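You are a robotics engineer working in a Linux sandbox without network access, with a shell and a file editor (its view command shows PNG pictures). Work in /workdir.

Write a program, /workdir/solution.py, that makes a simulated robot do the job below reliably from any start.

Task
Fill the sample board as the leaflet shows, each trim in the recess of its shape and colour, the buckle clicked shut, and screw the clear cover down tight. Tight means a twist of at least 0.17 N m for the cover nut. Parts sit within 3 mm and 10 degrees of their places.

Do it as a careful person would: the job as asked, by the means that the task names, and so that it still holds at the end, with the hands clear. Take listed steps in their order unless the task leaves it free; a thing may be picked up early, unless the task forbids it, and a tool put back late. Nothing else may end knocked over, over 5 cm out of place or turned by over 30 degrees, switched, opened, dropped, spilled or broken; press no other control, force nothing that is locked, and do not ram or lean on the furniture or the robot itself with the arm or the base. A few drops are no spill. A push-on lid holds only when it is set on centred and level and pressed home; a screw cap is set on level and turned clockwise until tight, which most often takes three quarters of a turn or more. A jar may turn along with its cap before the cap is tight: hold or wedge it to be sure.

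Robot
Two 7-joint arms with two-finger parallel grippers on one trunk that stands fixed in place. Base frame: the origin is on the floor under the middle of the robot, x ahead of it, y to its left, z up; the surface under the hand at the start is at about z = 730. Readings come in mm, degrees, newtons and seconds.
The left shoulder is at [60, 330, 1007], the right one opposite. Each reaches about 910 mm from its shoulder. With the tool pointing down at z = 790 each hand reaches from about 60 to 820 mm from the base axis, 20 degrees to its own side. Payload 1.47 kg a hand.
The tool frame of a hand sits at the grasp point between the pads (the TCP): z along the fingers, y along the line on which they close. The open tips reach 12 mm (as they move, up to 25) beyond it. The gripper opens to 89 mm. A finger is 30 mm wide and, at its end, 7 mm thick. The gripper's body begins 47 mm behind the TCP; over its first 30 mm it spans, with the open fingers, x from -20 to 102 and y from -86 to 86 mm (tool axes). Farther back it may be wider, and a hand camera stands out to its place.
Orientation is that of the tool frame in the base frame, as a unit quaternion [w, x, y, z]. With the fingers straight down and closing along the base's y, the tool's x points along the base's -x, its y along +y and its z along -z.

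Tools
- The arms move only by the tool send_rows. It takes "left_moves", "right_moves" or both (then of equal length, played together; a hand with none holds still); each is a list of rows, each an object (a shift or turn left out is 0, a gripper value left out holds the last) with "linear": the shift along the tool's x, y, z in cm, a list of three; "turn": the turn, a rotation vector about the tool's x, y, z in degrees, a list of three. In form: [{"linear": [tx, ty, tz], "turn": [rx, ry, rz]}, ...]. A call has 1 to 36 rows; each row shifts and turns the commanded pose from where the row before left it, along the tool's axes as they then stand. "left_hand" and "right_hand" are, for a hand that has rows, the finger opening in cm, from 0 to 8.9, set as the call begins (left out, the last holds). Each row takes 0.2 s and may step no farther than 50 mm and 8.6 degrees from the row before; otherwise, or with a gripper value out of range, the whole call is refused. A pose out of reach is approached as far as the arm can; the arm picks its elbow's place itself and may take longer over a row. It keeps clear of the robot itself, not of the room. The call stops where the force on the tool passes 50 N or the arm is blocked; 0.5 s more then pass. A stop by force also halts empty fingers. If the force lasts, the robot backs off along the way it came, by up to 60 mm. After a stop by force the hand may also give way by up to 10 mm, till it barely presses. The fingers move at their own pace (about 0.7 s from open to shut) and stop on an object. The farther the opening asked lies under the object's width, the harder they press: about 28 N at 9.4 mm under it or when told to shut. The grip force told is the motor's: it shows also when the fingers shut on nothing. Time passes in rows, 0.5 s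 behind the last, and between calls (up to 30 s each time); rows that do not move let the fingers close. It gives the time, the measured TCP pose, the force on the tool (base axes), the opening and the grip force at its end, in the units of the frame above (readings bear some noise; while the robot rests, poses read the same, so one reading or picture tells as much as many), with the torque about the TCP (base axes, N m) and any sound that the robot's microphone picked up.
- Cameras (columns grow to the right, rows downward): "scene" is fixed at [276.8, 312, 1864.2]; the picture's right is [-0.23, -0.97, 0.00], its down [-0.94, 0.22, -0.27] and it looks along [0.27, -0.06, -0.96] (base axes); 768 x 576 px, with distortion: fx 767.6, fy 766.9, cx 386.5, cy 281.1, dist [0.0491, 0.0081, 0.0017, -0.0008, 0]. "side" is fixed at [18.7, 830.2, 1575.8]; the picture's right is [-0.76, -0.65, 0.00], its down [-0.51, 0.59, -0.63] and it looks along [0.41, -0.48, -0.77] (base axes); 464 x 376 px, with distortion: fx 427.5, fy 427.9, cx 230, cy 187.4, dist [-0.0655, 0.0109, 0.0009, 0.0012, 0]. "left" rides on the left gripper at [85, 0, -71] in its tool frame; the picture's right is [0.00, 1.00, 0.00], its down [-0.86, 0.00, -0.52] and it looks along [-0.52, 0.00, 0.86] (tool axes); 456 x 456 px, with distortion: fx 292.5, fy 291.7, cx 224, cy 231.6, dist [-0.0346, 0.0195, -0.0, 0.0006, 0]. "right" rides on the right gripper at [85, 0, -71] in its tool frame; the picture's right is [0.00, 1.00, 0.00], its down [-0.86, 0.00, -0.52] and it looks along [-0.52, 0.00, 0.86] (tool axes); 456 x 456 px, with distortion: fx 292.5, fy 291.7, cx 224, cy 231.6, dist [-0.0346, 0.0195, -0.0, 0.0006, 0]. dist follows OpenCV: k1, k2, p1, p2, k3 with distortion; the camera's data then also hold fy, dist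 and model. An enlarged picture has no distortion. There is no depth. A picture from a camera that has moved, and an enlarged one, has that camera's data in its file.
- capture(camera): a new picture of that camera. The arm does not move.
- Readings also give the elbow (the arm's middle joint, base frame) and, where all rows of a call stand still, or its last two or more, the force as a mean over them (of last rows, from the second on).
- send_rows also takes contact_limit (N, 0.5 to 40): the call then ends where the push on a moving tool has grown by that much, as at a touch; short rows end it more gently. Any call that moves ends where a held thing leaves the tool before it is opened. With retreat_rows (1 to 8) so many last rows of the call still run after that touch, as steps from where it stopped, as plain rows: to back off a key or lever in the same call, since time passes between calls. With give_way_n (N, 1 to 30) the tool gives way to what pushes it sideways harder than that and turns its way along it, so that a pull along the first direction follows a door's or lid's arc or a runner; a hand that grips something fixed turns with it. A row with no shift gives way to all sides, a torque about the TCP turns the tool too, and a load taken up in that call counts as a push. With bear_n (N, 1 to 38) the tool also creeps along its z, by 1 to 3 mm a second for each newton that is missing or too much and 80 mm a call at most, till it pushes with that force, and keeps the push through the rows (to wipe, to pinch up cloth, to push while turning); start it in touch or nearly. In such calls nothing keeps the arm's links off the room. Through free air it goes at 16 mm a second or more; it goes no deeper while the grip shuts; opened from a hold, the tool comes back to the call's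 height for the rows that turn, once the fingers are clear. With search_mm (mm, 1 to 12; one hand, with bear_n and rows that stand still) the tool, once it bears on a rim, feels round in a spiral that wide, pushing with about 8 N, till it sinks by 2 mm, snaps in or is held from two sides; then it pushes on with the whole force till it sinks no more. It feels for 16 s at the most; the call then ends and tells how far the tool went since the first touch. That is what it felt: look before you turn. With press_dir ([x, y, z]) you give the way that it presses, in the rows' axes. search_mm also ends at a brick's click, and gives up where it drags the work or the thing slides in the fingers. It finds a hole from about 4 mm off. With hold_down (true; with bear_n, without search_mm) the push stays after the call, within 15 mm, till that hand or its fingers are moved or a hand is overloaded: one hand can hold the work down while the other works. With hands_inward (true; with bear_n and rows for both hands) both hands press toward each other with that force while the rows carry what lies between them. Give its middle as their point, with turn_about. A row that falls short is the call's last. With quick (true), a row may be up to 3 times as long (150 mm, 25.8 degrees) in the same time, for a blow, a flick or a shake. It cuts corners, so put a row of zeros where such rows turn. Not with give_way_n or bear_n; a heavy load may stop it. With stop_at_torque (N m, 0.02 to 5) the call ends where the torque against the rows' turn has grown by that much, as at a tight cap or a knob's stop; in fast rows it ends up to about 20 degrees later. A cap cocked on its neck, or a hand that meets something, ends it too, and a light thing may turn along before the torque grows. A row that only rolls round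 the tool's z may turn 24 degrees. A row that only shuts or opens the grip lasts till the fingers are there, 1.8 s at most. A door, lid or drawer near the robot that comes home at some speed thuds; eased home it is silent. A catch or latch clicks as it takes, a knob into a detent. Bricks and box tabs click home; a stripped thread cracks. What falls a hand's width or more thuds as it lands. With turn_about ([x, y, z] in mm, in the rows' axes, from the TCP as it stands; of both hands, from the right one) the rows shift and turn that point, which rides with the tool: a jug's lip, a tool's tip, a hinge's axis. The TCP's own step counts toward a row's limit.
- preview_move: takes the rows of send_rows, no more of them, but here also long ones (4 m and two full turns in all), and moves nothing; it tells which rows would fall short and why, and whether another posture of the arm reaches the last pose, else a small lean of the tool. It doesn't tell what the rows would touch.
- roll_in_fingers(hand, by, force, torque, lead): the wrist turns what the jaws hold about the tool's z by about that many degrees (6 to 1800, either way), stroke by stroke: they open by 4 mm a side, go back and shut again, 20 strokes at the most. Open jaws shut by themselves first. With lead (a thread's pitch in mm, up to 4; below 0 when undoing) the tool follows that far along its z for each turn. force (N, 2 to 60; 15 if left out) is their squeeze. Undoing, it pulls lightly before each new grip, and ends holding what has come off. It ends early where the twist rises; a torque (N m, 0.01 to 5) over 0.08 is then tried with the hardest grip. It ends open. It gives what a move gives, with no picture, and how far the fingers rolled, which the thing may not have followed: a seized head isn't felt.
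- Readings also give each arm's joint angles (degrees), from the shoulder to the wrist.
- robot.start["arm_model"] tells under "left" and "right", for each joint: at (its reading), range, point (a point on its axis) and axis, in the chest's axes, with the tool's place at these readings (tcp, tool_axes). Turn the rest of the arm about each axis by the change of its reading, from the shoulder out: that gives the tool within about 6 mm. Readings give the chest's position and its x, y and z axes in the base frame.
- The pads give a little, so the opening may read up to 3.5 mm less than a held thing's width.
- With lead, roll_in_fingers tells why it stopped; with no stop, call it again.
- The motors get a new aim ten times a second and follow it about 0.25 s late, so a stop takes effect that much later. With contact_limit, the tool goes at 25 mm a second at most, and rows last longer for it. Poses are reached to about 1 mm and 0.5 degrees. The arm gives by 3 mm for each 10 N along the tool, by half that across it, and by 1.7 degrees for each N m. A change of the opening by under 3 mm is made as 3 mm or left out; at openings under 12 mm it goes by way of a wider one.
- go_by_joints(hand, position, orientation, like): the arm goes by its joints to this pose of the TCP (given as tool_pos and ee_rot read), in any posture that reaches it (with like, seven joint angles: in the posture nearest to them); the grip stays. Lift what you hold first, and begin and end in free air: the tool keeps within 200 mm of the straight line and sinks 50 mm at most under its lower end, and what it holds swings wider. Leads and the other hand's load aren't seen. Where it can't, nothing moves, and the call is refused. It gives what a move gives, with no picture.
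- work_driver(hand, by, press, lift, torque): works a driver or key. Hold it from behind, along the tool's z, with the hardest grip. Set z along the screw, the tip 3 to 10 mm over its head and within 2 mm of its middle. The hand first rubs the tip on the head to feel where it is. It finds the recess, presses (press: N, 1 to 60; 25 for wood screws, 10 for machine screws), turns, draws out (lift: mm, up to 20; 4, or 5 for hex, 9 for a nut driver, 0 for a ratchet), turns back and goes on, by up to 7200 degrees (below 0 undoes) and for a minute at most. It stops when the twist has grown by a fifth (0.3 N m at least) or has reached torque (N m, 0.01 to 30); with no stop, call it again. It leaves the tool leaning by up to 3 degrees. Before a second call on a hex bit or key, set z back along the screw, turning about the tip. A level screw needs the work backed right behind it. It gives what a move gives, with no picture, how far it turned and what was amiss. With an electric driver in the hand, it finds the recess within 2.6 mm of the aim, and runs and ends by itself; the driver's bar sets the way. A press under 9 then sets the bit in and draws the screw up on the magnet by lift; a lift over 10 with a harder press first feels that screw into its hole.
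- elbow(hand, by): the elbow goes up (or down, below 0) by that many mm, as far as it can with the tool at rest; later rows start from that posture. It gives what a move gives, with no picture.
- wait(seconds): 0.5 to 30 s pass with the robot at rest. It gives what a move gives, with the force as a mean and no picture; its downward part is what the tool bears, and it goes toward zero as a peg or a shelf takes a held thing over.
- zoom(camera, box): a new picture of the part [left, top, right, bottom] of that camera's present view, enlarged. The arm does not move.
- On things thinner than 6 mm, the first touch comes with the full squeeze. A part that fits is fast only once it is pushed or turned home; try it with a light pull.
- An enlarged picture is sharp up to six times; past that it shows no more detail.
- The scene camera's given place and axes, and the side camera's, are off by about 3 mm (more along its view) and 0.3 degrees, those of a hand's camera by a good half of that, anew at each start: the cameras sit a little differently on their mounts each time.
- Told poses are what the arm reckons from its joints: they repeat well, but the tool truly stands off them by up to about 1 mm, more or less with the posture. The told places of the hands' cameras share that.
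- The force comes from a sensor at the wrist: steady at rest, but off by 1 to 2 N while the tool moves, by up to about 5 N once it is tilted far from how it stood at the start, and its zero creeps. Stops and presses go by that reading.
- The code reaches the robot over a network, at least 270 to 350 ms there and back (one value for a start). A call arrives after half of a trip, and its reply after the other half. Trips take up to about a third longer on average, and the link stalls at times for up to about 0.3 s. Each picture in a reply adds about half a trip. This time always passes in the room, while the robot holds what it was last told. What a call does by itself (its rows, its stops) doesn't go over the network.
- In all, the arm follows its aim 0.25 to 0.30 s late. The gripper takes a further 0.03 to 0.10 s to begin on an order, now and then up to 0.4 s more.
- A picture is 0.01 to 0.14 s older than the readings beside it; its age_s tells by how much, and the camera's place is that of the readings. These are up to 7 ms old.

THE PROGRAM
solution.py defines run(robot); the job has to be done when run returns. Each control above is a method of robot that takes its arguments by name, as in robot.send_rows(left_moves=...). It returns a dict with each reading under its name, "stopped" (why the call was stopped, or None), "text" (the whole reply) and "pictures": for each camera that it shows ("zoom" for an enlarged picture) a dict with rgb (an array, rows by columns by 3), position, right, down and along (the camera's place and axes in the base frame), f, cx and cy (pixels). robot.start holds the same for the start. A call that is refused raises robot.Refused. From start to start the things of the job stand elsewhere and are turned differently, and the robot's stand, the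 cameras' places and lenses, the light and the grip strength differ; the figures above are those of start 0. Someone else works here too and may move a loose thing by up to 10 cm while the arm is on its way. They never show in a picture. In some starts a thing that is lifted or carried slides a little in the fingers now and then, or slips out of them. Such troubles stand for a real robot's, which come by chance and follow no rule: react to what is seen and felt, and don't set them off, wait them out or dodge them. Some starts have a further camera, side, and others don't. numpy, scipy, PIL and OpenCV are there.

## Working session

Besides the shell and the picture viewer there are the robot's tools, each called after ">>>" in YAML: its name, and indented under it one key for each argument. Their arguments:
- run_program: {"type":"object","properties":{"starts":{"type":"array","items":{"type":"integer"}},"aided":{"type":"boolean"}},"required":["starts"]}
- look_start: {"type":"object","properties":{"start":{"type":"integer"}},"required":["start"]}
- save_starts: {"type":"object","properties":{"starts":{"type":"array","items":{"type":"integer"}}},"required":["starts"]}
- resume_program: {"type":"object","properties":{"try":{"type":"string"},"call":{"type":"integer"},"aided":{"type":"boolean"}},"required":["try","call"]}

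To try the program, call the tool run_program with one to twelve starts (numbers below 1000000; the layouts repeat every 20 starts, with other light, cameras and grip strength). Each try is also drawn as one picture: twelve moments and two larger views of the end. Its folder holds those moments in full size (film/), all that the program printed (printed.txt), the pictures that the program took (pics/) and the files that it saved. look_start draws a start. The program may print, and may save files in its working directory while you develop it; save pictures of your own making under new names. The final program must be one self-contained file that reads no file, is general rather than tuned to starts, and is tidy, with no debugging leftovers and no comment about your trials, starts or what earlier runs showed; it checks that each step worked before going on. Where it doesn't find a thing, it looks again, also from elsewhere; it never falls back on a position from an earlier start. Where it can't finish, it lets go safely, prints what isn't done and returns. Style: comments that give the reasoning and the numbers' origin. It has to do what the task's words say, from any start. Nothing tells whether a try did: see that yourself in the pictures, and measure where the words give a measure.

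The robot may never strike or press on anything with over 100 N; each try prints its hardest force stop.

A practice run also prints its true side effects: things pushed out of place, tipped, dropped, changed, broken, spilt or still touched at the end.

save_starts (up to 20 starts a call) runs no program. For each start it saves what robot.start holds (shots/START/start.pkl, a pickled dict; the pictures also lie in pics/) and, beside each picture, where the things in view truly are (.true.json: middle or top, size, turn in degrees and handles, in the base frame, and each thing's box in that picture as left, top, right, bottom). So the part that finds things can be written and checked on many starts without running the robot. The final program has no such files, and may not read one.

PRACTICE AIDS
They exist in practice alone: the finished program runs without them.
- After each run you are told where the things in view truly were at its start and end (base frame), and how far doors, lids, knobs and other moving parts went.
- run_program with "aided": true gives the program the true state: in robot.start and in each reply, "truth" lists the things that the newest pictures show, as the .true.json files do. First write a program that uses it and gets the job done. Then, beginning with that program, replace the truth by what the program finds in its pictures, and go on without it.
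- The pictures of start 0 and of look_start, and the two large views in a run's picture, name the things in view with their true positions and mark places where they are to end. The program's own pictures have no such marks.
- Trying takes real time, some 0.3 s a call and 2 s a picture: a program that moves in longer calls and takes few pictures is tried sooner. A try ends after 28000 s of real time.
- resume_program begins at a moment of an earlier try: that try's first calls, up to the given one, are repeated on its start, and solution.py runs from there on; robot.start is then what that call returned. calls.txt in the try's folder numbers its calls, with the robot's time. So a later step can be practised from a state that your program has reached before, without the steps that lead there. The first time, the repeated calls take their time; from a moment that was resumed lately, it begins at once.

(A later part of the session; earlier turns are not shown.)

```bash
cd /workdir && cat src/c_*
```

```text
def best_of(fits):
    return max(fits, key=lambda fit: fit.support, default=Fit(None, 0.0))


def plainer(plain, odd):
    """The fit with fewer liberties, unless the other is clearly better."""
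    return odd if odd.support > plain.support + 0.06 else plain


def scan(views, shape, pose, spread, rises=(0,), edges=visible_edges):
    """Shift a shape to where its edges meet most contrast: sideways, and toward the last camera."""
    sight, steps = views[-1].pose[:3, 3] - apply(pose, shape.middle), np.linspace(-spread, spread, 9)
    offsets = (box(steps, steps, (0,))[:, None] + np.outer(rises, sight / sight[2])).reshape(-1, 3)
    scores = np.zeros(len(offsets))
    for view in views:
        points, normals = edges(view, shape, pose)
        shown = np.flatnonzero(view.shows(apply(pose, points)))
        shown = shown[::len(shown) // 100 + 1]
        if len(shown):
            points = apply(pose, points[shown])
            pixels = view.project(points + offsets[:, None])
            across = normals[shown] * np.maximum(spread / 5 / view.pixel_size(points), 1)[:, None]
            one, other = sample(view.smooth, pixels + across), sample(view.smooth, pixels - across)
            scores += np.minimum(abs(one - other).sum(2) / ((one + other).sum(2) + 80), 0.1).mean(1)
    return Fit(shift(*offsets[scores.argmax()]) @ pose, scores.max())


def refine_around(views, shape, pose, spread, freedom, reach, edges=visible_edges):
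    """Edges lock on only from near by, so the fit is also begun where a scan suggests."""
    return best_of(refine(views, shape, start, freedom, reach, edges=edges)
                   for start in (pose, scan(views, shape, pose, spread, edges=edges).pose))


# ---------------------------------------------------------------- finding things

# Each paint's log red/green, log green and log blue/green, less the table's, which
# takes out the camera's exposure and colour cast.
PAINTS = {"table": (0, -0.1, 0), "wood": (0.5, -0.3, -0.25), "board": (0.3, 0.2, 0.02),
          "white": (0.2, 0.47, 0.17), "black": (0.18, -0.95, 0.18), "red": (1.38, -1.0, 0.12),
          "yellow": (0.43, 0, -1.05), "green": (-0.45, -0.3, -0.39), "blue": (-0.3, -0.5, 0.68),
          "purple": (0.45, -0.8, 0.7), "pink": (0.66, -0.25, 0.27), "orange": (0.81, -0.4, -0.58)}


def tones(rgb):
    logs = np.log(rgb.astype(np.float32) + 4)
    return logs - logs[..., 1:2] * np.float32((1, 0, 1))


def table_tone(rgb, otherwise=None):
    """The table is the one large thing that is mildly green."""
    found = tones(cv2.resize(rgb, (120, 120), interpolation=cv2.INTER_AREA)).reshape(-1, 3)
    greenish = abs(-(found[:, 0] + found[:, 2]) / 2 - 0.22) < 0.11
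    return np.median(found[greenish], 0) if otherwise is None or greenish.mean() > 0.2 else otherwise


CHART_HEIGHT = 10.0     # overviews are laid flat at the height of most things' tops


def along_sight(view, pose, point, rise):
    """A pose moved toward the camera until a point of it lies so much higher."""
    sight = view.pose[:3, 3] - point
    return shift(*sight * rise / sight[2]) @ pose


class Chart:
    """A grid over the table, with columns along x and rows along y."""

    def __init__(self, middle, half, step=1.0):
        half = np.ceil(np.broadcast_to(half, 2) / step).astype(int)
        self.low, self.step = middle - half * step, step
        self.places = self.low + step * np.dstack(np.meshgrid(*map(np.arange, 2 * half + 1)))

    def cells(self, points):
        return (np.asarray(points)[..., :2] - self.low) / self.step

    def blank(self):
        return np.zeros(self.places.shape[:2], np.float32)

    def points(self, z):
        return np.dstack([self.places, self.blank() + z])

    def draw(self, solids):
        image = self.blank()
        for solid in solids:
            fill(image, self.cells(solid))
        return image

    def relief(self, solids):
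        """How high solids stand over each cell."""
        image = self.blank()
        for solid in sorted(solids, key=lambda solid: solid[:, 2].max()):
            fill(image, self.cells(solid), solid[:, 2].max())
        return image

    def read(self, image, points):
        cells = np.clip(np.rint(self.cells(points)), 0, np.array(image.shape[::-1]) - 1).astype(int)
        return image[cells[..., 1], cells[..., 0]]

    def paints(self, view, z):
        """Where a picture shows each paint, were everything at height z, and what it shows at all."""
        points = self.points(z)
        found = tones(sample(view.smooth, view.project(points))) - view.table
        # Shade changes the brightness far more than the hue, so brightness counts a quarter.
        weights, known = np.float32((1, 1 / 16, 1)), np.float32(list(PAINTS.values()))
        nearest = (found @ (known * weights).T - known ** 2 @ weights / 2).argmax(2)
        seen = view.shows(points)
        return {name: seen & (nearest == k) for k, name in enumerate(PAINTS)}, seen


def widen(image, radius):
    """Grow what is high in an image, or shrink it by a negative radius."""
    work = cv2.dilate if radius > 0 else cv2.erode
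    return work(image.astype(np.float32), disc(abs(radius)))


def large_areas(mask):
    """The outlines of a mask's areas of more than 50 square cm, with thin bridges cut."""
    outlines, _ = cv2.findContours(np.uint8(widen(widen(mask, -3), 3)), cv2.RETR_EXTERNAL,
                                   cv2.CHAIN_APPROX_SIMPLE)
    return [outline for outline in outlines if cv2.contourArea(outline) > 5000]


def balanced(inner, outer):
    """A stencil that gives 1 where the inner part is wholly covered and the outer not at all."""
    return inner / inner.sum() - outer / outer.sum()


def lay_stencil(chart, mask, inner, outer, yaws):
    """Where on the table a large flat thing fits best.  The stencil comes in 1 mm cells."""
    def coarse(image):
        return cv2.blur(image.astype(np.float32), (3, 3))[::3, ::3]

    evidence, stencil, half, found = coarse(mask), 9 * balanced(inner, outer), len(inner) // 2, []
    for yaw in yaws:
        turned = cv2.warpAffine(stencil, cv2.getRotationMatrix2D((half, half), -yaw, 1), inner.shape)
        _, score, _, corner = cv2.minMaxLoc(cv2.matchTemplate(evidence, coarse(turned), cv2.TM_CCORR))
        found.append(Fit(level(*chart.low + 3 * np.array(corner) + half, 0, yaw), score))
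    return best_of(found)


def find_board(view, chart, paints):
    """A pale slab with its pattern of recesses."""
    stencil = Chart(0, 195)
    slab, recesses = stencil.draw(BOARD.solids), stencil.draw(RIMS)
    rough = lay_stencil(chart, paints["board"] | paints["white"], slab - recesses,
                        widen(slab, 10) - slab + recesses, range(0, 360, 3))
    fit = refine([view], BOARD, rough.pose, (10, 10, 4, 0, 0, 5), 5.0)
    return fit.pose if rough.support > 0.5 and fit.support > 0.5 else None


def find_rack(view, chart, paints):
    """A wooden slab.  Its rails show as light stripes with shade on either side."""
    def stripes(pose):
        def light(aside, z):
            points = apply(pose, box(range(-100, 101, 2), RAILS + aside, (z,)))
            return np.percentile(sample(view.smooth, view.project(points)[None]).sum(2), 75)
        return 2 * light(0, RAIL_TOP) - light(-11, RACK_TOP) - light(11, RACK_TOP)

    slab = Chart(0, 160).draw(RACK.solids)
    rough = lay_stencil(chart, paints["wood"], slab, widen(slab, 10) - slab, range(0, 180, 3))
    pose = refine([view], RACK, rough.pose, ON_FLOOR, 5.0).pose
    return max(pose, pose @ turn(z=180), key=stripes) if rough.support > 0.45 else None


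def find_cover(view, chart, paints, over_board):
    """A thin dark frame round a dark knob."""
    stencil = Chart(0, 195)
    pane = stencil.draw(COVER.solids)
    dark = widen(pane, 1) - widen(pane, -5) + stencil.draw(KNOB.solids)
    rough = lay_stencil(chart, widen(paints["black"], 3), dark, widen(dark, 12) - widen(dark, 6),
                        range(0, 180, 2))
    middle = apply(rough.pose, (0, 0, CHART_HEIGHT))
    top = COVER_THICK + (POST_TOP if over_board(middle) else 0)
    pose = along_sight(view, shift(z=CHART_HEIGHT - COVER_THICK) @ rough.pose, middle, top - CHART_HEIGHT)
    fit = plainer(*(refine([view], COVER, pose, freedom, 5.0) for freedom in (ON_FLOOR, ANY_WAY)))
    return fit.pose if rough.support > 0.3 and fit.support > 0.4 else None


def match_outline(view, shape, colour, middle, radius, floor, not_at=()):
    """Likely poses near a place: the thing's colour just inside its outline and not outside."""
    z = floor + shape.height / 2
    stencil = Chart(middle, 1.4 * shape.radius + 5)
    chart = Chart(middle, 1.4 * shape.radius + 5 + radius)
    paints, seen = chart.paints(view, z)
    evidence, found = np.float32(paints[colour] - seen / 2), []
    rim = len(stencil.places) // 2
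    barred = chart.draw(arc(7, centre=place[:2]) for place in not_at)[rim:-rim, rim:-rim]
    for rest in shape.rests:
        fits = []
        for yaw in range(0, 360, 360 if shape.round and rest != 90 else 10):
            pose = shape.resting(*middle, floor, yaw, rest)
            body = stencil.draw(view.on_plane(view.project(apply(pose, solid)), z)
                                for solid in shape.solids)
            bands = balanced(body - widen(body, -3), widen(body, 3) - body)
            # What is hidden counts against a pose only a little.
            shown = 1 if seen.all() else cv2.matchTemplate(np.float32(seen), abs(bands) / 2, cv2.TM_CCORR)
            scores = cv2.matchTemplate(evidence, bands, cv2.TM_CCORR) / (0.75 * shown + 0.25)
            _, score, _, corner = cv2.minMaxLoc(scores - barred)
            fits.append(Fit(shift(*chart.low + corner - stencil.low) @ pose, score))
        peaks = [fit for k, fit in enumerate(fits)
                 if fit.support >= max(fits[k - 1].support, fits[(k + 1) % len(fits)].support)]
        found += sorted(peaks, key=lambda fit: -fit.support)[:4]
    return found


def swung(shape, pose, *swing):
    """A thing's pose after a turn about its middle."""
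    middle = apply(pose, shape.middle)
    return shift(*middle) @ turn(*swing) @ shift(*-middle) @ pose


def likeliest(fits):
    return [fit for fit in fits if fit.support > max(best_of(fits).support - 0.3, 0.25)]


def confirm(views, shape, rough, freedom, reach=2.0):
    """Refine a likely pose and rate it: edges count most, and overturned things are rare."""
    pose, support = refine(views, shape, rough.pose, freedom, reach)
    shown = max(view.shows_past_slabs(apply(pose, shape.points)).mean() for view in views)
    support *= min(shown + 0.5, 1)      # a few edges fit almost anything
    return Fit(pose, 0.75 * support + 0.25 * rough.support - 0.04 * (tilt_of(pose) > 45))


def grazing_planes(view, colour, middle, radius):
    """Planes through the camera that touch the patch of colour at a place, as normal and offset."""
    chart, eye = Chart(middle[:2], radius + 35, 0.5), view.pose[:3, 3]
    paints, _ = chart.paints(view, middle[2])
    mask = paints[colour]
    if colour == "black":
        # Aslant it may shine in any grey, as the board does; and the board's sides are black too.
        pixels, (outline, top) = view.project(chart.points(middle[2])), view.slabs[0]
        foot, rim = (depth_inside(outline, view.on_plane(pixels, z)) for z in (0, top))
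        mask = np.where(rim > 1, mask, (mask | paints["board"] | paints["white"]) & (np.maximum(foot, rim) < -2))
    _, labels, _, centres = cv2.connectedComponentsWithStats(np.uint8(widen(widen(mask, -2), 2)))
    near = norm(centres - chart.cells(middle), axis=1) * chart.step < radius
    patch = chart.places[near[labels] & (labels > 0)]
    if len(patch) == 0:
        return np.zeros((0, 4))
    outward = arc(1, 0, 345, step=15)
    extents = (patch @ outward.T).max(0)
    normals = np.c_[outward, (extents - outward @ eye[:2]) / (eye[2] - middle[2])]
    return np.c_[normals, normals @ eye] / norm(normals, axis=1, keepdims=True)


def any_attitude(views, shape, colour, middle):
    """Likely poses of a thing that may lie any way: those in which it just fills its outlines."""
    middle = np.maximum(middle, (-np.inf, -np.inf, BOARD_TOP))
    planes = np.vstack([grazing_planes(view, colour, middle, shape.radius) for view in views])
    if len(planes) < 48:
        return []
    # A flat trim looks the same from both faces, so the upper one is taken for its top.
    turns = range(0, 360, 15)
    angles = box(turns, range(0, 181, 10), (0,)) if shape.round else box(turns, range(10, 90, 15), turns)
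    attitudes = Rotation.from_euler("ZYZ", angles, degrees=True).as_matrix()
    room = np.transpose([plane[3] - (plane[:3] @ attitudes @ shape.points.T).max(1) for plane in planes])
    # Part of an outline may be hidden, so the planes that disagree count less and less.
    normals, agree = planes[:, :3], np.ones_like(room)
    for _ in range(6):
        weighted = normals.T * agree[:, None]
        places = np.linalg.solve(weighted @ normals, weighted @ room[..., None])[..., 0]
        agree = 1 / (1 + ((room - places @ normals.T) / 1.2) ** 2)
    return [Fit(shift(*places[k]) @ turn(*rotation_of(attitudes[k])), 0.5) for k in np.argsort(-agree.sum(1))[:30]]


def find_nearby(views, shape, colour, pose):
    """A thing's pose within 14 mm of a guess and 20 mm of its height: level, aslant or on edge."""
    def placed(rough, *swings):
        scans = (scan(views, shape, swung(shape, rough.pose, *swing), 3, range(-20, 21, 2)) for swing in swings)
        return Fit(best_of(scans).pose, rough.support)

    middle, floor = apply(pose, shape.middle), apply(pose, shape.points)[:, 2].min()
    outlines = likeliest(match_outline(views[-1], shape, colour, middle[:2], 14, floor)) + [Fit(pose, 0.5)]
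    likely = [placed(rough, *box((0,), (0,), (0, -3.3, 3.3))) for rough in outlines]
    fit = best_of(confirm(views, shape, rough, (3, 3, 3, 0, 0, 5), 1.0) for rough in likely)
    if fit.support < 0.8:
        fit = plainer(fit, best_of(confirm(views, shape, rough, ANY_WAY) for rough in likely))
    if fit.support < 0.65:
        aslant = (placed(rough, tilt) for rough in outlines for tilt in arc(18, 0, 300, step=60))
        odd = itertools.chain(aslant, any_attitude(views, shape, colour, middle))
        fit = plainer(fit, best_of(confirm(views, shape, rough, ANY_WAY, 3.0) for rough in odd))
    return fit


def fit_held_part(view, tool, pose, shape, gap):
    """A part's pose in the jaws.  Unless it has slid, it is off only a little, along the pads."""
    def clear_of_the_pads(*seen):
        points, normals = visible_edges(*seen)
        clear = (abs(apply(inv(tool) @ pose, points))[:, :2] * (-1, 1) < (-15, gap / 2 - 1)).any(1)
        return points[clear], normals[clear]

    def fit_from(slides, swivels, freedom, reach):
        starts = (swung(shape, shift(*axes @ slide) @ pose, *swivel * axes[:, 1])
                  for slide, swivel in itertools.product(slides, swivels))
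        return best_of(refine([view], shape, start, (*freedom, 0 if shape.round else 3), reach, axes,
                              clear_of_the_pads) for start in starts)

    axes = tool[:3, :3]
    fit = fit_from(box((0, -1, 1), (0,), (0,)), (0,), (3, 1, 0.05, 0.5, 0.3), 1.0)
    if fit.support < 0.72 or apart(fit.pose, pose) > 1:
        slides = box((0, -3, 3), (0,), (0, 3))
        slid = plainer(fit_from(slides, (0,), (3, 1, 3, 0.5, 0.3), 1.5),
                       fit_from(slides, (-15, -5, 5, 15), (3, 1, 3, 2, 5), 1.5))
        fit = slid if apart(fit.pose, pose) > 1.5 else plainer(fit, slid)
    return fit


def fit_held_cover(view, tool, pose):
    """The cover's round knob may roll between the pads."""
    fits = [refine([view], COVER, pose @ turn(z=spin), (2, 0.3, 3, 1, 6, 3), 4.0, tool[:3, :3])
            for spin in sorted(range(-18, 19, 3), key=abs)]
    return plainer(fits[0], best_of(fits))


def patches(chart, mask):
    """Middle and radius of each patch from half a toggle's size to that of three large trims."""
    _, _, stats, _ = cv2.connectedComponentsWithStats(np.uint8(widen(widen(mask, -1), 1)))
    return [(chart.low + (left + width / 2, top + height / 2), max(width, height) / 2)
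            for left, top, width, height, area in stats[1:] if 80 < area < 5000 and max(width, height) < 130]


def cross_hole(views, pose):
    """An upright toggle's pose with y along its cord hole.

    The hole's two mouths are dark spots 44 degrees wide, from 8 to 14 mm up the barrel.
    """
    angles, darkness, weight = np.arange(360), 0, 0.05
    rings = np.stack([at_height(arc(7.5, 0, 359, step=1), z) for z in (6, 10.5, 11, 11.5, 12, 15)])
    for view in views:
        foot = refine([view], TOGGLE, pose, (1, 1, 0, 0, 0, 0), 0.7).pose[:3, 3]
        light = np.log(sample(view.smooth, view.project(rings + foot)).sum(2) + 12)
        facing = np.cos(np.radians(angles - bearing(view.pose[:3, 3] - foot)))
        facing = np.maximum(facing - 0.1, 0) * view.shows(rings[2] + foot)
        darkness = darkness + facing * (np.minimum(light[0], light[-1]) - light[1:-1].mean(0))
        weight = weight + facing
    darkness = darkness.reshape(2, -1).sum(0) / weight.reshape(2, -1).sum(0)
    off = abs(wrap(angles[:180, None] - angles[:180], 180))
    mouth = np.argmax(balanced(off <= 22, (off > 22) & (off <= 40)) @ darkness)
    return pose @ turn(z=mouth - 90 - yaw_of(pose))
```

```bash
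cd /workdir && cat src/d_*
```

```text
# ---------------------------------------------------------------- the arms

TABLE_Z = 730.0         # from the task's text
DOWN = turn(y=180)      # the tool with its fingers straight down
WIDE_OPEN = 88.7
SQUEEZE = 12.0          # the full grip comes at 9.4 mm under a thing's width, or when told to shut
RELEASE = 7.0           # the jaws let go by opening this much


def tip_reach(gap):
    """How far the finger tips stand beyond the TCP; they swing on an arc."""
    return np.interp(gap, (0, 15, 25, 35, 45, 55, 70, WIDE_OPEN),
                     (23.9, 25.0, 24.8, 24.3, 23.1, 21.6, 18.4, 12.2))


def finger_solids(gap, margin=0.0):
    """Plate, rib and links of both fingers in the tool's frame."""
    tip, inner, outer = tip_reach(gap) + margin, gap / 2 - margin, gap / 2 + margin
    plate = box((-15.5 - margin, 15.5 + margin), (inner, outer + 7.6), (tip - 42, tip))
    rib = box((-8 - margin, 8 + margin), (inner, outer + 13), (tip - 42, tip - 8))
    links = np.vstack([box((-15, 15), (inner - 2, outer + 22), (tip - 40,)),
                       box((-15, 15), (max(inner - 25, 0), max(outer + 25, 62)), (-47,))])
    return [solid * (1, side, 1) for solid in (plate, rib, links) for side in (1, -1)]


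@cache
def hand_points(gap):
    """Points spread through the hand and wrist, in the tool's frame."""
    tip, pad = tip_reach(gap), gap / 2
    blocks = [(3, (-15.5, 15.5), (pad, pad + 7.6), (tip - 9, tip)),             # finger tip
              (6, (-15.5, 15.5), (pad, pad + 13), (tip - 40, tip - 9)),         # finger
              (10, (-15, 15), (pad, max(pad + 25, 62)), (-47, tip - 40)),       # links
              (15, (-28, 28), (0, 55), (-82, -47)),                             # body
              (15, (70, 112), (0, 17), (-105, -62)),                            # camera
              (30, (-56, 70), (0, 55), (-330, -82))]                            # wrist
    points = np.vstack([box(*(np.linspace(low, high, int((high - low) / step) + 2) for low, high in spans))
                        for step, *spans in blocks])
    return np.vstack([points, points * (1, -1, 1)])


def open_finger_tips():
    """The rubber pads and the plates behind them when the hand is wide open."""
    solids = []
    for half, end, faces in ((15.0, 10.8, (44.8, 47.3)), (15.55, 12.2, (47.0, 52.2))):
        solid = prism(rounded(-half, half, -25, end, 3.6), *faces)[:, [0, 2, 1]]
        solids += [solid, solid * (1, -1, 1)]
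    return Shape(solids)


def tip_edges(view, shape, pose):
    points, normals = visible_edges(view, shape, pose, spacing=0.7)
    near_the_end = points[:, 2] > -3    # farther up, the rib and the links break the outline
    return points[near_the_end], normals[near_the_end]


def told_pose(picture):
    pose = shift(*(picture["position"] - np.array([0, 0, TABLE_Z])))
    axes = np.column_stack([picture["right"], picture["down"], picture["along"]])
    pose[:3, :3] = Rotation.from_matrix(axes).as_matrix()
    return pose


class Camera:
    """Takes enlarged pictures only, since they come without distortion."""

    def __init__(self, robot, name):
        picture = robot.start["pictures"][name]
        self.robot, self.name = robot, name
        self.whole = View(picture["rgb"], told_pose(picture), picture["f"],
                          (picture["cx"], picture["cy"]))
        self.error = np.eye(4)      # its true pose in the frame of the told one

    def window(self, left, top, right, bottom):
        reply = self.robot.zoom(camera=self.name, box=[int(left), int(top), int(right), int(bottom)])
        picture = reply["pictures"]["zoom"]
        self.whole.pose = told_pose(picture)
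        return View(picture["rgb"], self.whole.pose @ self.error, picture["f"],
                    (picture["cx"], picture["cy"]), self.whole.table)

    def look(self, point, radius):
        """A picture of the ball round a point."""
        size = self.whole.size
        share = np.clip(2 * radius / max(self.whole.pixel_size(point), 0.1) / size.min(), 1 / 6, 1)
        half = np.floor(size * share / 2)
        middle = np.clip(np.rint(self.whole.project(point)), half, size - half)
        return self.window(*(middle - half), *(middle + half))

    def overview(self, times):
        """Everything in view, pieced together from times x times overlapping pictures."""
        size, focal, centre = self.whole.size, self.whole.focal * times, self.whole.centre * times
        rgb = np.zeros((*size[::-1] * times, 3), np.uint8)
        for place in np.array(list(np.ndindex(times, times))):
            tile = self.window(*np.maximum(place * size / times - 2, 0),
                               *np.minimum((place + 1) * size / times + 2, size))
            scale = focal / tile.focal
            cv2.warpAffine(tile.rgb, np.c_[scale * np.eye(2), centre - scale * tile.centre],
                           rgb.shape[1::-1], rgb, borderMode=cv2.BORDER_TRANSPARENT)
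        view = View(rgb, tile.pose, focal, centre, self.whole.table)
        view.blind = ~rgb.any(2)
        return view


class Linkage:
    """An arm's joints, from the model that the robot gives."""

    def __init__(self, start, side):
        model, chest = start["arm_model"][side], np.subtract(start["chest position"], (0, 0, TABLE_Z))
        self.readings, self.range = np.array(model["at"]), np.array(model["range"])
        self.points = model["point"] + chest
        self.axes = model["axis"] / norm(model["axis"], axis=1, keepdims=True)
        self.tool = shift(*(model["tcp"] + chest))
        self.tool[:3, :3] = np.transpose(model["tool_axes"])
        self.shoulder = self.points[0, :2]

    def forward(self, joints):
        """The tool's pose, and a point on each joint's axis with that axis."""
        moved, points, axes = np.eye(4), [], []
        for point, axis, angle in zip(self.points, self.axes, joints - self.readings):
            points.append(apply(moved, point))
            axes.append(moved[:3, :3] @ axis)
            moved = moved @ shift(*point) @ turn(*axis * angle) @ shift(*-point)
        return moved @ self.tool, np.array(points), np.array(axes)

    def polar(self, tool):
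        """Bearing and distance from the shoulder, height, the wrist's roll and two leans."""
        away = tool[:2, 3] - self.shoulder
        local = turn(z=-bearing(away)) @ tool @ DOWN
        axis = np.cross((0, 0, 1), local[:3, 2])
        lean = axis / (norm(axis) + 1e-9) * tilt_of(local)
        roll = yaw_of(turn(*-lean) @ local) % 360
        return np.array([bearing(away), norm(away), tool[2, 3], roll, *lean[:2]])

    def from_polar(self, heading, distance, z, roll, lean_x=0.0, lean_y=0.0):
        return (level(*self.shoulder, z, heading) @ shift(distance) @ turn(lean_x, lean_y)
                @ turn(z=roll) @ DOWN)

    def posture(self, tool, spare=6.0):
        """Joint angles for a pose with the elbow up and no joint at its stop, or None."""
        heading, _, _, roll = self.polar(tool)[:4]
        sign = np.sign(self.axes[0, 2])
        low, high = self.range[:, 0] + spare, self.range[:, 1] - spare
        low[3], low[5] = 24, 8      # keep off the stretched elbow and the straight wrist
        joints = np.clip([sign * heading, 30, 0, 100, 0, 70, sign * (180 - roll)], low, high)
        for _ in range(15):
            reached, points, axes = self.forward(joints)
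            # A radian of error weighs as much as 300 mm.
            miss = np.r_[tool[:3, 3] - reached[:3, 3], 300 * np.radians(rotation_of(tool @ inv(reached)))]
            if norm(miss) < 0.5:
                return joints
            rates = np.c_[np.cross(axes, reached[:3, 3] - points), 300 * axes].T * (1, 1, 0, 1, 1, 1, 1)
            step = np.degrees(rates.T @ np.linalg.solve(rates @ rates.T + 100 * np.eye(6), miss))
            joints = np.clip(joints + step * min(1, 30 / abs(step).max()), low, high)
        return None


# What a hand holds, its pose in the tool's frame, and its width between the jaws.
Hold = namedtuple("Hold", "thing pose width")


class Arm:
    """One arm with its hand and camera."""

    def __init__(self, robot, side):
        self.robot, self.side = robot, side
        self.linkage, self.camera = Linkage(robot.start, side), Camera(robot, side)
        self.sounds = ""
        self.read(robot.start)
        self.aim = self.pose        # the commanded pose, on which rows build
        self.mount = inv(self.pose) @ self.camera.whole.pose
        # At rest the hand hangs beside the trunk, out of the other's way and the cameras' view.
        self.rest = self.linkage.from_polar(70 if side == "left" else -70, 330, 320, 180)
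        self.hold = None

    def read(self, reply):
        w, x, y, z = reply[self.side + "_ee_rot"]
        self.pose = shift(*np.subtract(reply[self.side + "_tool_pos"], (0, 0, TABLE_Z)))
        self.pose[:3, :3] = Rotation.from_quat([x, y, z, w]).as_matrix()
        self.gap = reply[self.side + "_finger_gap"]
        self.force = np.array(reply[self.side + "_wrist_force"])
        self.moment = np.array(reply[self.side + "_moment"])
        self.joints = np.array(reply[self.side + "_joint angles"])
        self.stopped = reply.get("stopped")
        self.sounds += "".join(line for line in reply["text"].splitlines() if line.startswith("heard"))
        return reply

    def look(self, point=None, radius=None):
        self.camera.whole.pose = self.pose @ self.mount @ self.camera.error
        view = self.camera.overview(2) if point is None else self.camera.look(point, radius)
        self.pose = self.camera.whole.pose @ inv(self.mount)
        body = box((-38, 38), (-55, 55), (-60, -45))
        view.blind |= view.mask(apply(self.pose, solid) for solid in finger_solids(self.gap, 0.8) + [body])
        return view

    def calibrate(self):
        """Find how the camera sits on its mount from how it sees the open fingers."""
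        self.camera.error = np.eye(4)
        views = [self.look(apply(self.pose, (0, y, 3)), 27) for y in (45, -45)]
        for view in views:
            view.pose, view.blind = self.mount, np.zeros_like(view.blind)
        tips, axes = open_finger_tips(), self.mount[:3, :3]
        # The told place is off by up to 4 mm across the view and twice that along it.
        guesses = itertools.product((-2.5, 0, 2.5), (-2.5, 0, 2.5), (-4, 0, 4))
        fit = best_of(refine(views, tips, shift(*axes @ guess), (5, 5, 5, 0, 0, 0), 1.5, axes, tip_edges)
                      for guess in guesses)
        fit = refine(views, tips, fit.pose, (5, 5, 5, 0, 0, 0.3), 0.5, axes, tip_edges)
        self.camera.error = inv(fit.pose @ self.mount) @ self.mount
        return fit.support

    def true_up(self, views, board):
        """The fingers fix the lines of sight only at their tips.  Tilt the camera about these
        until two opposite views, the second from where the hand stands, agree on the board."""
        for _ in range(3):
            first, second = (refine([view], BOARD, board, (9, 9, 1, 0, 0, 3)).pose for view in views)
            x, y, _ = np.degrees((first - second)[:3, 3] @ self.pose[:3, :3] / 2 / views[1].pose[2, 3])
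            from_tips = shift(z=-8) @ self.mount @ self.camera.error
            change = inv(from_tips) @ turn(-y, x) @ from_tips
            self.camera.error = self.camera.error @ change
            for view in views:
                view.pose = view.pose @ change

    def reaches(self, tool):
        """Whether the hand gets to a pose and 50 mm above it, clear of its stop and of both shoulders."""
        hand = apply(tool, hand_points(50))[:, :2]
        return (15 < self.linkage.polar(tool)[3] < 345
                and norm(np.c_[hand[:, 0], abs(hand[:, 1])] - abs(self.linkage.shoulder), axis=1).min() > 135
                and all(self.linkage.posture(shift(z=z) @ tool) is not None for z in (50, 0)))

    def over(self, pose, height, roll=180):
        """The tool straight down, so high over a pose."""
        heading, distance, z = self.linkage.polar(shift(*pose[:3, 3]) @ DOWN)[:3]
        return self.linkage.from_polar(heading, distance, z + height, roll)

    def has_handy(self, spot):
        return 280 < norm(spot - self.linkage.shoulder) < 660

    def send(self, poses, gap=None, **options):
        """One call of rows through these poses.  True unless it was stopped."""
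        steps = [inv(last) @ pose for last, pose in zip([self.aim] + poses, poses)]
        options[self.side + "_moves"] = [{"linear": (step[:3, 3] / 10).tolist(),
                                          "turn": rotation_of(step).tolist()} for step in steps]
        if gap is not None:
            options[self.side + "_hand"] = float(np.clip(gap / 10, 0, 8.9))
        stopped = self.read(self.robot.send_rows(**options))["stopped"]
        if stopped or norm((self.pose - poses[-1])[:3, 3]) > 5:
            self.aim = self.pose
        else:
            # Reckoning drifts over long ways while the arm dithers by 0.3 mm round its
            # aim, so the reading is trusted the more, the farther the hand has gone.
            trust = min(0.2 + norm(poses[-1][:3, 3] - self.aim[:3, 3]) / 300, 0.7)
            self.aim = between(poses[-1], self.pose, trust)
        return not stopped

    def move(self, *goals, pace=40.0, **options):
        """Straight through some poses, by pace mm and 8 degrees a row at most."""
        poses, last = [], self.aim
        for goal in goals:
            change = inv(last) @ goal
            count = int(max(norm(change[:3, 3]) / pace, norm(rotation_of(change)) / 8)) + 1
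            poses += [between(last, goal, k / count) for k in range(1, count + 1)]
            last = goal
        return all(self.send(poses[k:k + 36], **options) for k in range(0, len(poses), 36))

    def rise(self, height, **options):
        return self.move(shift(z=height) @ self.aim, **options)

    def roll(self, angle, pace=20.0, **options):
        """Turn about the fingers' axis, clockwise as seen from above."""
        count = int(abs(angle) / pace - 0.01) + 1
        return self.send([self.aim @ turn(z=angle * k / count) for k in range(1, count + 1)], **options)

    def grip(self, gap):
        self.send([self.aim], gap)

    def has_hold(self):
        """Whether the jaws span what they should; pads that give read up to 3.5 mm short."""
        return self.hold is not None and abs(self.gap - self.hold.width) < 4

    def bringing(self, pose):
        """The tool's pose that brings the held thing to a pose."""
        return pose @ inv(self.hold.pose)

    def carried(self):
        return self.pose @ self.hold.pose

    def release(self):
        self.hold.thing.pose, width, self.hold = self.carried(), self.hold.width, None
        self.grip(width + RELEASE)

    def raise_elbow(self):
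        """Left to itself the elbow sags sideways over many moves."""
        if abs(np.prod(np.sin(np.radians(self.joints[1:3])))) > 0.4:
            self.read(self.robot.elbow(hand=self.side, by=300))

    def wound_up(self):
        """Whether the elbow has gone the wrong way round the shoulder's upright axis."""
        return abs(self.joints[0]) > 150

    def unfold(self, goal):
        """Go by joints, into the posture that all plans reckon with."""
        x, y, z, w = Rotation.from_matrix(goal[:3, :3]).as_quat().tolist()
        self.read(self.robot.go_by_joints(
            hand=self.side, position=(goal[:3, 3] + (0, 0, TABLE_Z)).tolist(),
            orientation=[w, x, y, z], like=self.linkage.posture(goal).tolist()))
        self.aim = goal

    def set_out(self, goal):
        """Swing from the rest toward a goal by joints: rows would wind the shoulder to its stop."""
        first, last = self.linkage.polar(self.rest), self.linkage.polar(goal)
        last = np.r_[last[0], np.clip(last[1], 380, 540), first[2:]]
        for place in np.linspace(first, last, int(abs(last[0] - first[0]) / 70) + 2)[1:]:
            self.unfold(self.linkage.from_polar(*place))

    def route(self, first, last):
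        """Poses on an arc round the shoulder, on which the wrist does not pass its stop."""
        ends = self.linkage.polar(first), self.linkage.polar(last)
        count = int((abs(ends[1] - ends[0]) / (6, 70, 70, 14, 14, 14)).max()) + 2
        return [self.linkage.from_polar(*place) for place in np.linspace(*ends, count)]
```

```bash
cd /workdir && cat src/e_*
```

```text
# ---------------------------------------------------------------- the bench

class Thing:
    """A loose thing: what it looks like, where it lies and where on the board it belongs."""

    def __init__(self, name, shape, colour, seat):
        self.name, self.shape, self.colour, self.seat = name, shape, colour, seat
        self.pose = None
        self.placed = False     # it is on its seat and goes along with the board
        self.done = False       # and is clicked shut or screwed tight, if it has to be
        self.not_at = []        # where a close look did not find it
        self.failed = []        # the tool's poses in grasps that came to nothing
        self.setbacks = 0

    def lose(self, why="is not where it was"):
        """Give up the place where it was thought to be."""
        self.not_at.append(self.middle)
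        self.pose, self.placed, self.done = None, False, False
        raise Setback(f"the {self.name} {why}")

    @property
    def middle(self):
        return apply(self.pose, self.shape.middle)

    @property
    def solids(self):
        return self.shape.at(self.pose)

    @property
    def points(self):
        return apply(self.pose, self.shape.points)

    @property
    def floor(self):
        return self.points[:, 2].min()

    @property
    def top(self):
        return self.points[:, 2].max()

    def has_failed(self, tool):
        return any(apart(tool, other) < 15 and norm(rotation_of(inv(tool) @ other)) < 20
                   for other in self.failed)

    def overlaps(self, other):
        return depth_inside(hull(other.points), self.points).max() > 0


def hide(view, solids, margin=1.5):
    """Rule out what is already explained in a picture."""
    for solid in solids:
        pixels = grown(view.project(solid), margin / max(view.pixel_size(solid[0]), 0.02))
        fill(view.blind.view(np.uint8), pixels)


class Bench:
    """What lies where on the table."""

    def __init__(self):
        self.chart = Chart(np.array([550, 100]), (430, 830))    # all that the arms can reach
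        self.trims = [Thing(*trim) for trim in trims()]
        self.socket = next(trim for trim in self.trims if trim.shape is SOCKET)
        self.plug = Thing("buckle plug", PLUG, "black", self.socket.seat @ PLUG_HOME)
        self.cover = Thing("cover", COVER, "black", shift(z=POST_TOP))
        self.nuts = [Thing(f"{which} cover nut", NUT, "yellow", shift(*stud, POST_TOP + COVER_THICK))
                     for which, stud in zip(("far", "near"), STUDS)]
        self.parts = self.trims + [self.plug] + self.nuts
        self.board = self.rack = self.cover_came_from = None
        self.bare, self.floors, self.clutter = self.chart.blank() > 0, self.chart.blank(), self.chart.blank()
        self.unexplained = {}   # for each paint, where the last survey saw it on nothing that is known

    def recheck(self, view):
        """Forget all that a picture does not show in its old place."""
        def stays(shape, pose):
            return refine([view], shape, pose, (0.3, 0.3, 0, 0, 0, 0.3), 1.0).support > 0.6

        self.bare[:] = False
        if self.board is not None and not stays(BOARD, self.board):
            self.board = None
        for thing in self.known():
            if not thing.placed and not stays(thing.shape, thing.pose):
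                thing.pose = None

    def is_laid_out(self):
        return self.board is not None and self.rack is not None

    def known(self, without=None):
        return [thing for thing in self.parts + [self.cover]
                if thing.pose is not None and thing is not without]

    def move_board(self, pose):
        self.board = pose
        for thing in self.parts + [self.cover]:
            if thing.placed:
                thing.pose = pose @ thing.seat

    def over_board(self, point, inset=0):
        return (abs(apply(inv(self.board), point)[:2]) < BOARD_HALF - inset).all()

    def slabs(self):
        return BOARD.at(self.board)[:1] + RACK.at(self.rack)

    def covered(self):
        return self.cover.pose is not None and any(map(self.over_board, apply(self.cover.pose, PANE)))

    def floor_under(self, middle, radius):
        """The height on which a patch of that size would rest."""
        return np.percentile(self.chart.read(self.floors, arc(0.7 * radius, centre=middle)), 85)

    def survey(self, view):
        """Look in a picture for all that has no place yet."""
        chart = self.chart
        paints, seen = chart.paints(view, CHART_HEIGHT)
        if self.board is None and (board := find_board(view, chart, paints)) is not None:
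            self.move_board(board)
        if not self.bare.any() and (rack := find_rack(view, chart, paints)) is not None:
            self.rack = rack
        if not self.is_laid_out():
            return
        if self.cover.pose is None:
            self.cover.pose = find_cover(view, chart, paints, self.over_board)
        flats = self.slabs() + ([] if self.cover.pose is None else self.cover.solids)
        self.floors = chart.relief(flats)
        table = cv2.drawContours(chart.blank(), large_areas(paints["table"]), -1, 1, cv2.FILLED)
        self.bare |= table * paints["table"] + widen(chart.draw(flats), 12) > 0
        self.find_parts(view, paints)
        self.unexplained, still_seen = chart.paints(view, CHART_HEIGHT)
        self.bare |= widen(seen & ~still_seen, 4) > 0
        self.guess_clutter()

    def find_parts(self, view, paints):
        """Toggles first, as they may stand on the others, then from large to small."""
        hide(view, [solid for part in self.known(self.cover) for solid in part.solids])
        # The recesses and the leaflet bear pictures of the trims.  The first are known
        # by their places; the others lie more than 30 mm from any bare table.
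        recesses = [apply(self.board, trim.seat[:3, 3]) for trim in self.trims]
        astray = cv2.distanceTransform(np.uint8(~self.bare), cv2.DIST_L2, 3) > 30
        missing = [part for part in self.parts if part.pose is None]
        for part in sorted(missing, key=lambda part: (part.shape is not TOGGLE, -part.shape.radius)):
            likely, half_width = [], part.shape.width / 2
            for middle, radius in patches(self.chart, paints[part.colour]):
                if radius > 0.6 * half_width and not self.chart.read(astray, middle):
                    likely += match_outline(view, part.shape, part.colour, middle, abs(radius - half_width) + 6,
                                            self.floor_under(middle, radius), recesses + part.not_at)
            fit = best_of(confirm([view], part.shape, rough, (5, 5, 0, 0, 0, 10)) for rough in likeliest(likely))
            part.pose = fit.pose if fit.support > 0.45 else None
            if part.pose is not None:
                hide(view, part.solids)
        for part, under in itertools.product(missing, self.known(self.cover)):
            if (part.shape is TOGGLE and part.pose is not None and under.shape is not TOGGLE
                    and part.overlaps(under)):
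                part.pose = along_sight(view, part.pose, part.middle, under.top - part.floor)

    def guess_place(self, part):
        """Where a part that was not recognised is worth a close look, or None.

        It may stand on edge; and in its own recess it looks much like the picture printed there.
        """
        printed = [apply(self.board, rim) for rim in RIMS]
        if self.cover.pose is not None:
            printed += KNOB.at(self.cover.pose)
        mask = self.unexplained[part.colour] & (widen(self.chart.draw(printed), 3) == 0)
        poses = [part.shape.resting(*middle, self.floor_under(middle, radius), 0)
                 for middle, radius in patches(self.chart, mask) if 0.4 < radius / part.shape.radius < 1.3
                 and self.chart.read(self.bare, arc(radius + 12, centre=middle)).mean() > 0.75]
        if part in self.trims:
            poses.append(self.board @ part.seat)
        return next((pose for pose in poses
                     if all(norm((place - pose[:3, 3])[:2]) > 5 for place in part.not_at)), None)

    def guess_clutter(self):
        """Take whatever else hides the table for a thing that is the taller the wider it is.

        The leaflet rises by less than 2.5 mm for each mm behind its foot, to under 290 mm.
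        """
        behind_the_edge = np.cumsum(widen(self.bare, -10), axis=1) > 0
        other = widen(widen(~self.bare & behind_the_edge, -4), 4)
        inward = cv2.distanceTransform(np.uint8(other), cv2.DIST_L2, 3)
        self.clutter = other * np.minimum(30 + 2.5 * inward, 290)

    def heights(self, without=None):
        """How high things stand over each cell of the chart."""
        solids = [solid for thing in self.known(without) for solid in thing.solids]
        if self.cover in self.known(without):
            solids += KNOB.at(self.cover.pose)
        for shape, pose in ((BOARD, self.board), (RACK, self.rack)):
            solids += [] if pose is None else shape.at(pose)
        return np.maximum(self.chart.relief(solids), self.clutter)

    def headroom(self, heights, points):
        return (points[:, 2] - self.chart.read(heights, points)).min()

    def free_spots(self, thing):
        """Places on the bare table with room for the open fingers, near and roomy ones first."""
        free = np.uint8(self.bare & (self.heights(thing) <= 0))
        room = cv2.distanceTransform(free, cv2.DIST_L2, 3)[::25, ::25].ravel()
        spots = self.chart.places[::25, ::25].reshape(-1, 2)
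        cost = norm(spots - thing.middle[:2], axis=1) - 10 * np.minimum(room, 60)
        return [spots[k] for k in np.argsort(cost) if room[k] > 35]


# ---------------------------------------------------------------- planning

# The tool's pose, what the jaws span and how wide they open for it.  A "square" grasp is fit
# for seating a thing, a "swing" for standing it up, and a "rough" one only for moving it.
Grasp = namedtuple("Grasp", "tool width gap kind")
Carry = namedtuple("Carry", "arm thing grasp goal")     # goal: the pose in which it is put down

SWING = 75      # near enough to a quarter turn for a toggle or nut to rock upright by itself


def overturned(thing):
    return thing.shape.round and tilt_of(thing.pose) > 45


def astride(thing, heading, free, lean=0.0, slide=0.0):
    """The tool astride a thing with its lowest corner so far above the thing's, and what it spans."""
    tool = level(*apply(thing.pose, thing.shape.handle)[:2], 0, heading) @ DOWN
    sides = apply(inv(tool), thing.points)[:, 1]
    width = round(np.ptp(sides), 1)
    # A leaning pad holds by its lower corner, whose middle moves out by 0.38 mm a degree.
    tool = tool @ turn(y=-lean) @ shift(-0.38 * lean - slide, sides.min() + width / 2, -tip_reach(width))
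    corners = apply(tool, box((-14, 14), (0,), (tip_reach(width),)))
    return shift(z=thing.floor + free - corners[:, 2].min()) @ tool, width


def square_grasps(thing):
    """Upright and across an axis, as (cost, tool, width, kind)."""
    shape = thing.shape
    angles = range(0, 360, 15 if shape.round else 180 if shape is PLUG else 90)
    for angle, slide in itertools.product(angles if tilt_of(thing.pose) < 8 else (), (0, 7, -7)):
        tool, width = astride(thing, yaw_of(thing.pose) + angle, shape.free, 0, slide)
        yield abs(slide) / 5 + (angle % 180 > 0 and not shape.round), tool, width, "square"


def swing_grasps(thing):
    """The foot must stand 7 mm out beside the fingers, to touch down first after the swing."""
    if overturned(thing):
        for heading in [bearing(-thing.pose[:3, 2])] if tilt_of(thing.pose) < 135 else range(0, 360, 15):
            foot = apply(inv(astride(thing, heading, 1.5, 5)[0]), thing.points)[:, 0].min()
            yield -10, *astride(thing, heading, 1.5, 5, -22.5 - foot), "swing"


def rough_grasps(thing, walls):
    """From any side, also along walls; the more askew the jaws close, the less they are liked."""
    wobbles = [turn(*angles)[1, :3] for angles in ((0, 0, 0), (4, 0, 0), (-4, 0, 0), (0, 0, 4), (0, 0, -4))]
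    first = bearing(thing.pose[:3, 2]) if tilt_of(thing.pose) > 30 else yaw_of(thing.pose)
    for heading in np.r_[first + np.arange(0, 360, 15), np.add.outer(walls, (0, 90, 180, 270)).ravel()]:
        widths = np.ptp(apply(turn(z=-heading), thing.points) @ np.transpose(wobbles), axis=0)
        askew = (1 - widths.min() / widths[0]) / np.radians(4)
        for lean, slide in itertools.product((0, 15, -15, 30, -30), (0, 6, -6, 11, -11)):
            cost = 3 + 15 * askew + abs(lean) / 5 + abs(slide) / 4
            yield cost, *astride(thing, heading, max(thing.shape.free - 6, 1.5), lean, slide), "rough"


def width_lost(thing, tool, width):
    """How much less the jaws would span, were the fingers 2.3 mm and 3.8 mm shorter and narrower.

    Their pads end 1.4 mm before their tips, and the rest allows for errors.
    """
    x, y, z = apply(inv(tool) @ thing.pose, thing.shape.skin).T
    depth = np.minimum(tip_reach(width) - z, 16.5 - abs(x))
    if depth.max() <= 2.3:
        return width, width
    spans = [np.ptp(y[depth > least]) if depth.max() > least else 0 for least in (-1, 2.3, 3.8)]
    return spans[0] - spans[1], spans[0] - spans[2]


def squared(shape, held):
    """A thing's pose in the tool's frame once the jaws have centred it and, if it is nearly so, aligned it."""
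    axis = held[:3, 2 if shape.round else np.argmax(abs(held[1, :3]))]
    wanted = axis * ((1, 0, 1) if shape.round else (0, 1, 0))
    if norm(wanted) > 0.95:
        middle = apply(held, shape.handle)
        held = shift(*middle) @ turn(*np.degrees(np.cross(axis, wanted))) @ shift(*-middle) @ held
    sides = apply(held, shape.points)[:, 1]
    return shift(y=-(sides.min() + sides.max()) / 2) @ held


def stance_for(thing, grasp, held):
    """How a thing is set down at the origin: as nearly upright as the hand can bring it."""
    pose = turn(z=-yaw_of(grasp.tool)) @ grasp.tool @ turn(y=SWING * (grasp.kind == "swing")) @ held
    if not overturned(thing):
        axis = np.cross(pose[:3, 2], (0, 0, 1))
        pose = turn(*axis / (norm(axis) + 1e-9) * np.clip(tilt_of(pose) - 15, 0, 35)) @ pose
    x, y, _ = apply(pose, thing.shape.middle)
    return shift(-x, -y, -apply(pose, thing.shape.points)[:, 2].min()) @ pose


class Planner:
    """Chooses the next carry.  One arm, the fitter, works on the board; the other only fetches."""

    def __init__(self, bench, fitter, helper):
        self.bench, self.fitter, self.arms = bench, fitter, (fitter, helper)

    def next_carry(self, thing, goal, seen_closely):
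        """The carry that takes a thing to its goal, or else one that prepares for it, or None."""
        bench = self.bench
        loose = sorted((other for other in bench.known(thing) if other in bench.parts and not other.placed),
                       key=lambda other: norm(other.middle - thing.middle))
        in_the_way = [other for other in loose if bench.over_board(other.middle)
                      or (other.overlaps(thing) and other.top > thing.top)]
        neighbours = [other for other in loose if seen_closely and norm(other.middle - thing.middle) < 80]
        plans = itertools.chain(*map(self.aside, in_the_way), self.direct(thing, goal),
                                self.aside(thing), *map(self.aside, neighbours))
        return next(plans, None)

    def with_room(self, thing, ways):
        """The grasps that still hold once they are raised clear of all else, the plainest first."""
        heights, ways, found = self.bench.heights(thing), list(ways), []
        for tightness, margin, play in ((0, 7, 12), (1, 4, 10), (3, 2, 6)):
            widened = widen(heights, margin)
            for cost, tool, width, kind in ways:
                hand = np.vstack([hand_points(round(width + more)) for more in (play, 2 * margin - 4)])
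                rise = max(0.3 - self.bench.headroom(widened, apply(tool, hand)), 0)
                if rise > thing.top - thing.floor or thing.has_failed(tool):
                    continue
                tool = shift(z=rise) @ tool
                surely_lost, maybe_lost = width_lost(thing, tool, width)
                if surely_lost < 2.5:
                    grasp = Grasp(tool, width, width + play, kind if maybe_lost < 1.5 else "rough")
                    found.append((max(cost, 3 if grasp.kind == "rough" else cost) + tightness + rise
                                  + min(maybe_lost, 8), grasp))
        return [grasp for _, grasp in sorted(found, key=lambda entry: entry[0])]

    def direct(self, thing, goal):
        heights = widen(self.bench.heights(thing), 2)
        for grasp in self.with_room(thing, square_grasps(thing)):
            if grasp.kind == "square" and self.fitter.reaches(grasp.tool):
                held = squared(thing.shape, inv(grasp.tool) @ thing.pose)
                for end in [goal, goal @ turn(z=180)] if thing.shape.round else [goal]:
                    # Finger tips may come down on the board; the trim then falls the last bit.
                    hand = apply(end @ inv(held), hand_points(grasp.width + RELEASE))
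                    if self.fitter.reaches(end @ inv(held)) and self.bench.headroom(heights, hand) > -3.5:
                        yield Carry(self.fitter, thing, grasp, end)

    def aside(self, thing):
        """Carries to a free spot from which the fitter can take the thing as it likes."""
        bench = self.bench
        heights = widen(bench.heights(thing), 8)
        spots = list(filter(self.fitter.has_handy, bench.free_spots(thing)))
        ways = itertools.chain(swing_grasps(thing), square_grasps(thing),
                               rough_grasps(thing, [yaw_of(bench.board), yaw_of(bench.rack)]))
        for grasp, arm in itertools.product(self.with_room(thing, ways), self.arms):
            if not arm.reaches(grasp.tool):
                continue
            held = squared(thing.shape, inv(grasp.tool) @ thing.pose)
            stance = stance_for(thing, grasp, held)
            for spot, roll in itertools.product(list(filter(arm.has_handy, spots))[:40],
                                                (135, 225, 90, 270, 180)):
                end = level(*spot, 0, bearing(spot - arm.linkage.shoulder) + roll) @ stance
                hand = apply(end @ inv(held), hand_points(grasp.width + RELEASE))
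                if bench.headroom(heights, hand) > -3.5 and arm.reaches(end @ inv(held)):
                    yield Carry(arm, thing, grasp, end)

    def mere_look(self, thing):
        """A stand-in for a carry, which only brings a hand's camera over the thing."""
        for lean, arm in itertools.product((0, 20, -20), self.arms):
            tool = arm.over(thing.pose, 30) @ turn(y=lean)
            if arm.reaches(tool):
                return Carry(arm, thing, Grasp(tool, 0, 60, None), None)
        return thing.lose("is out of reach")
```

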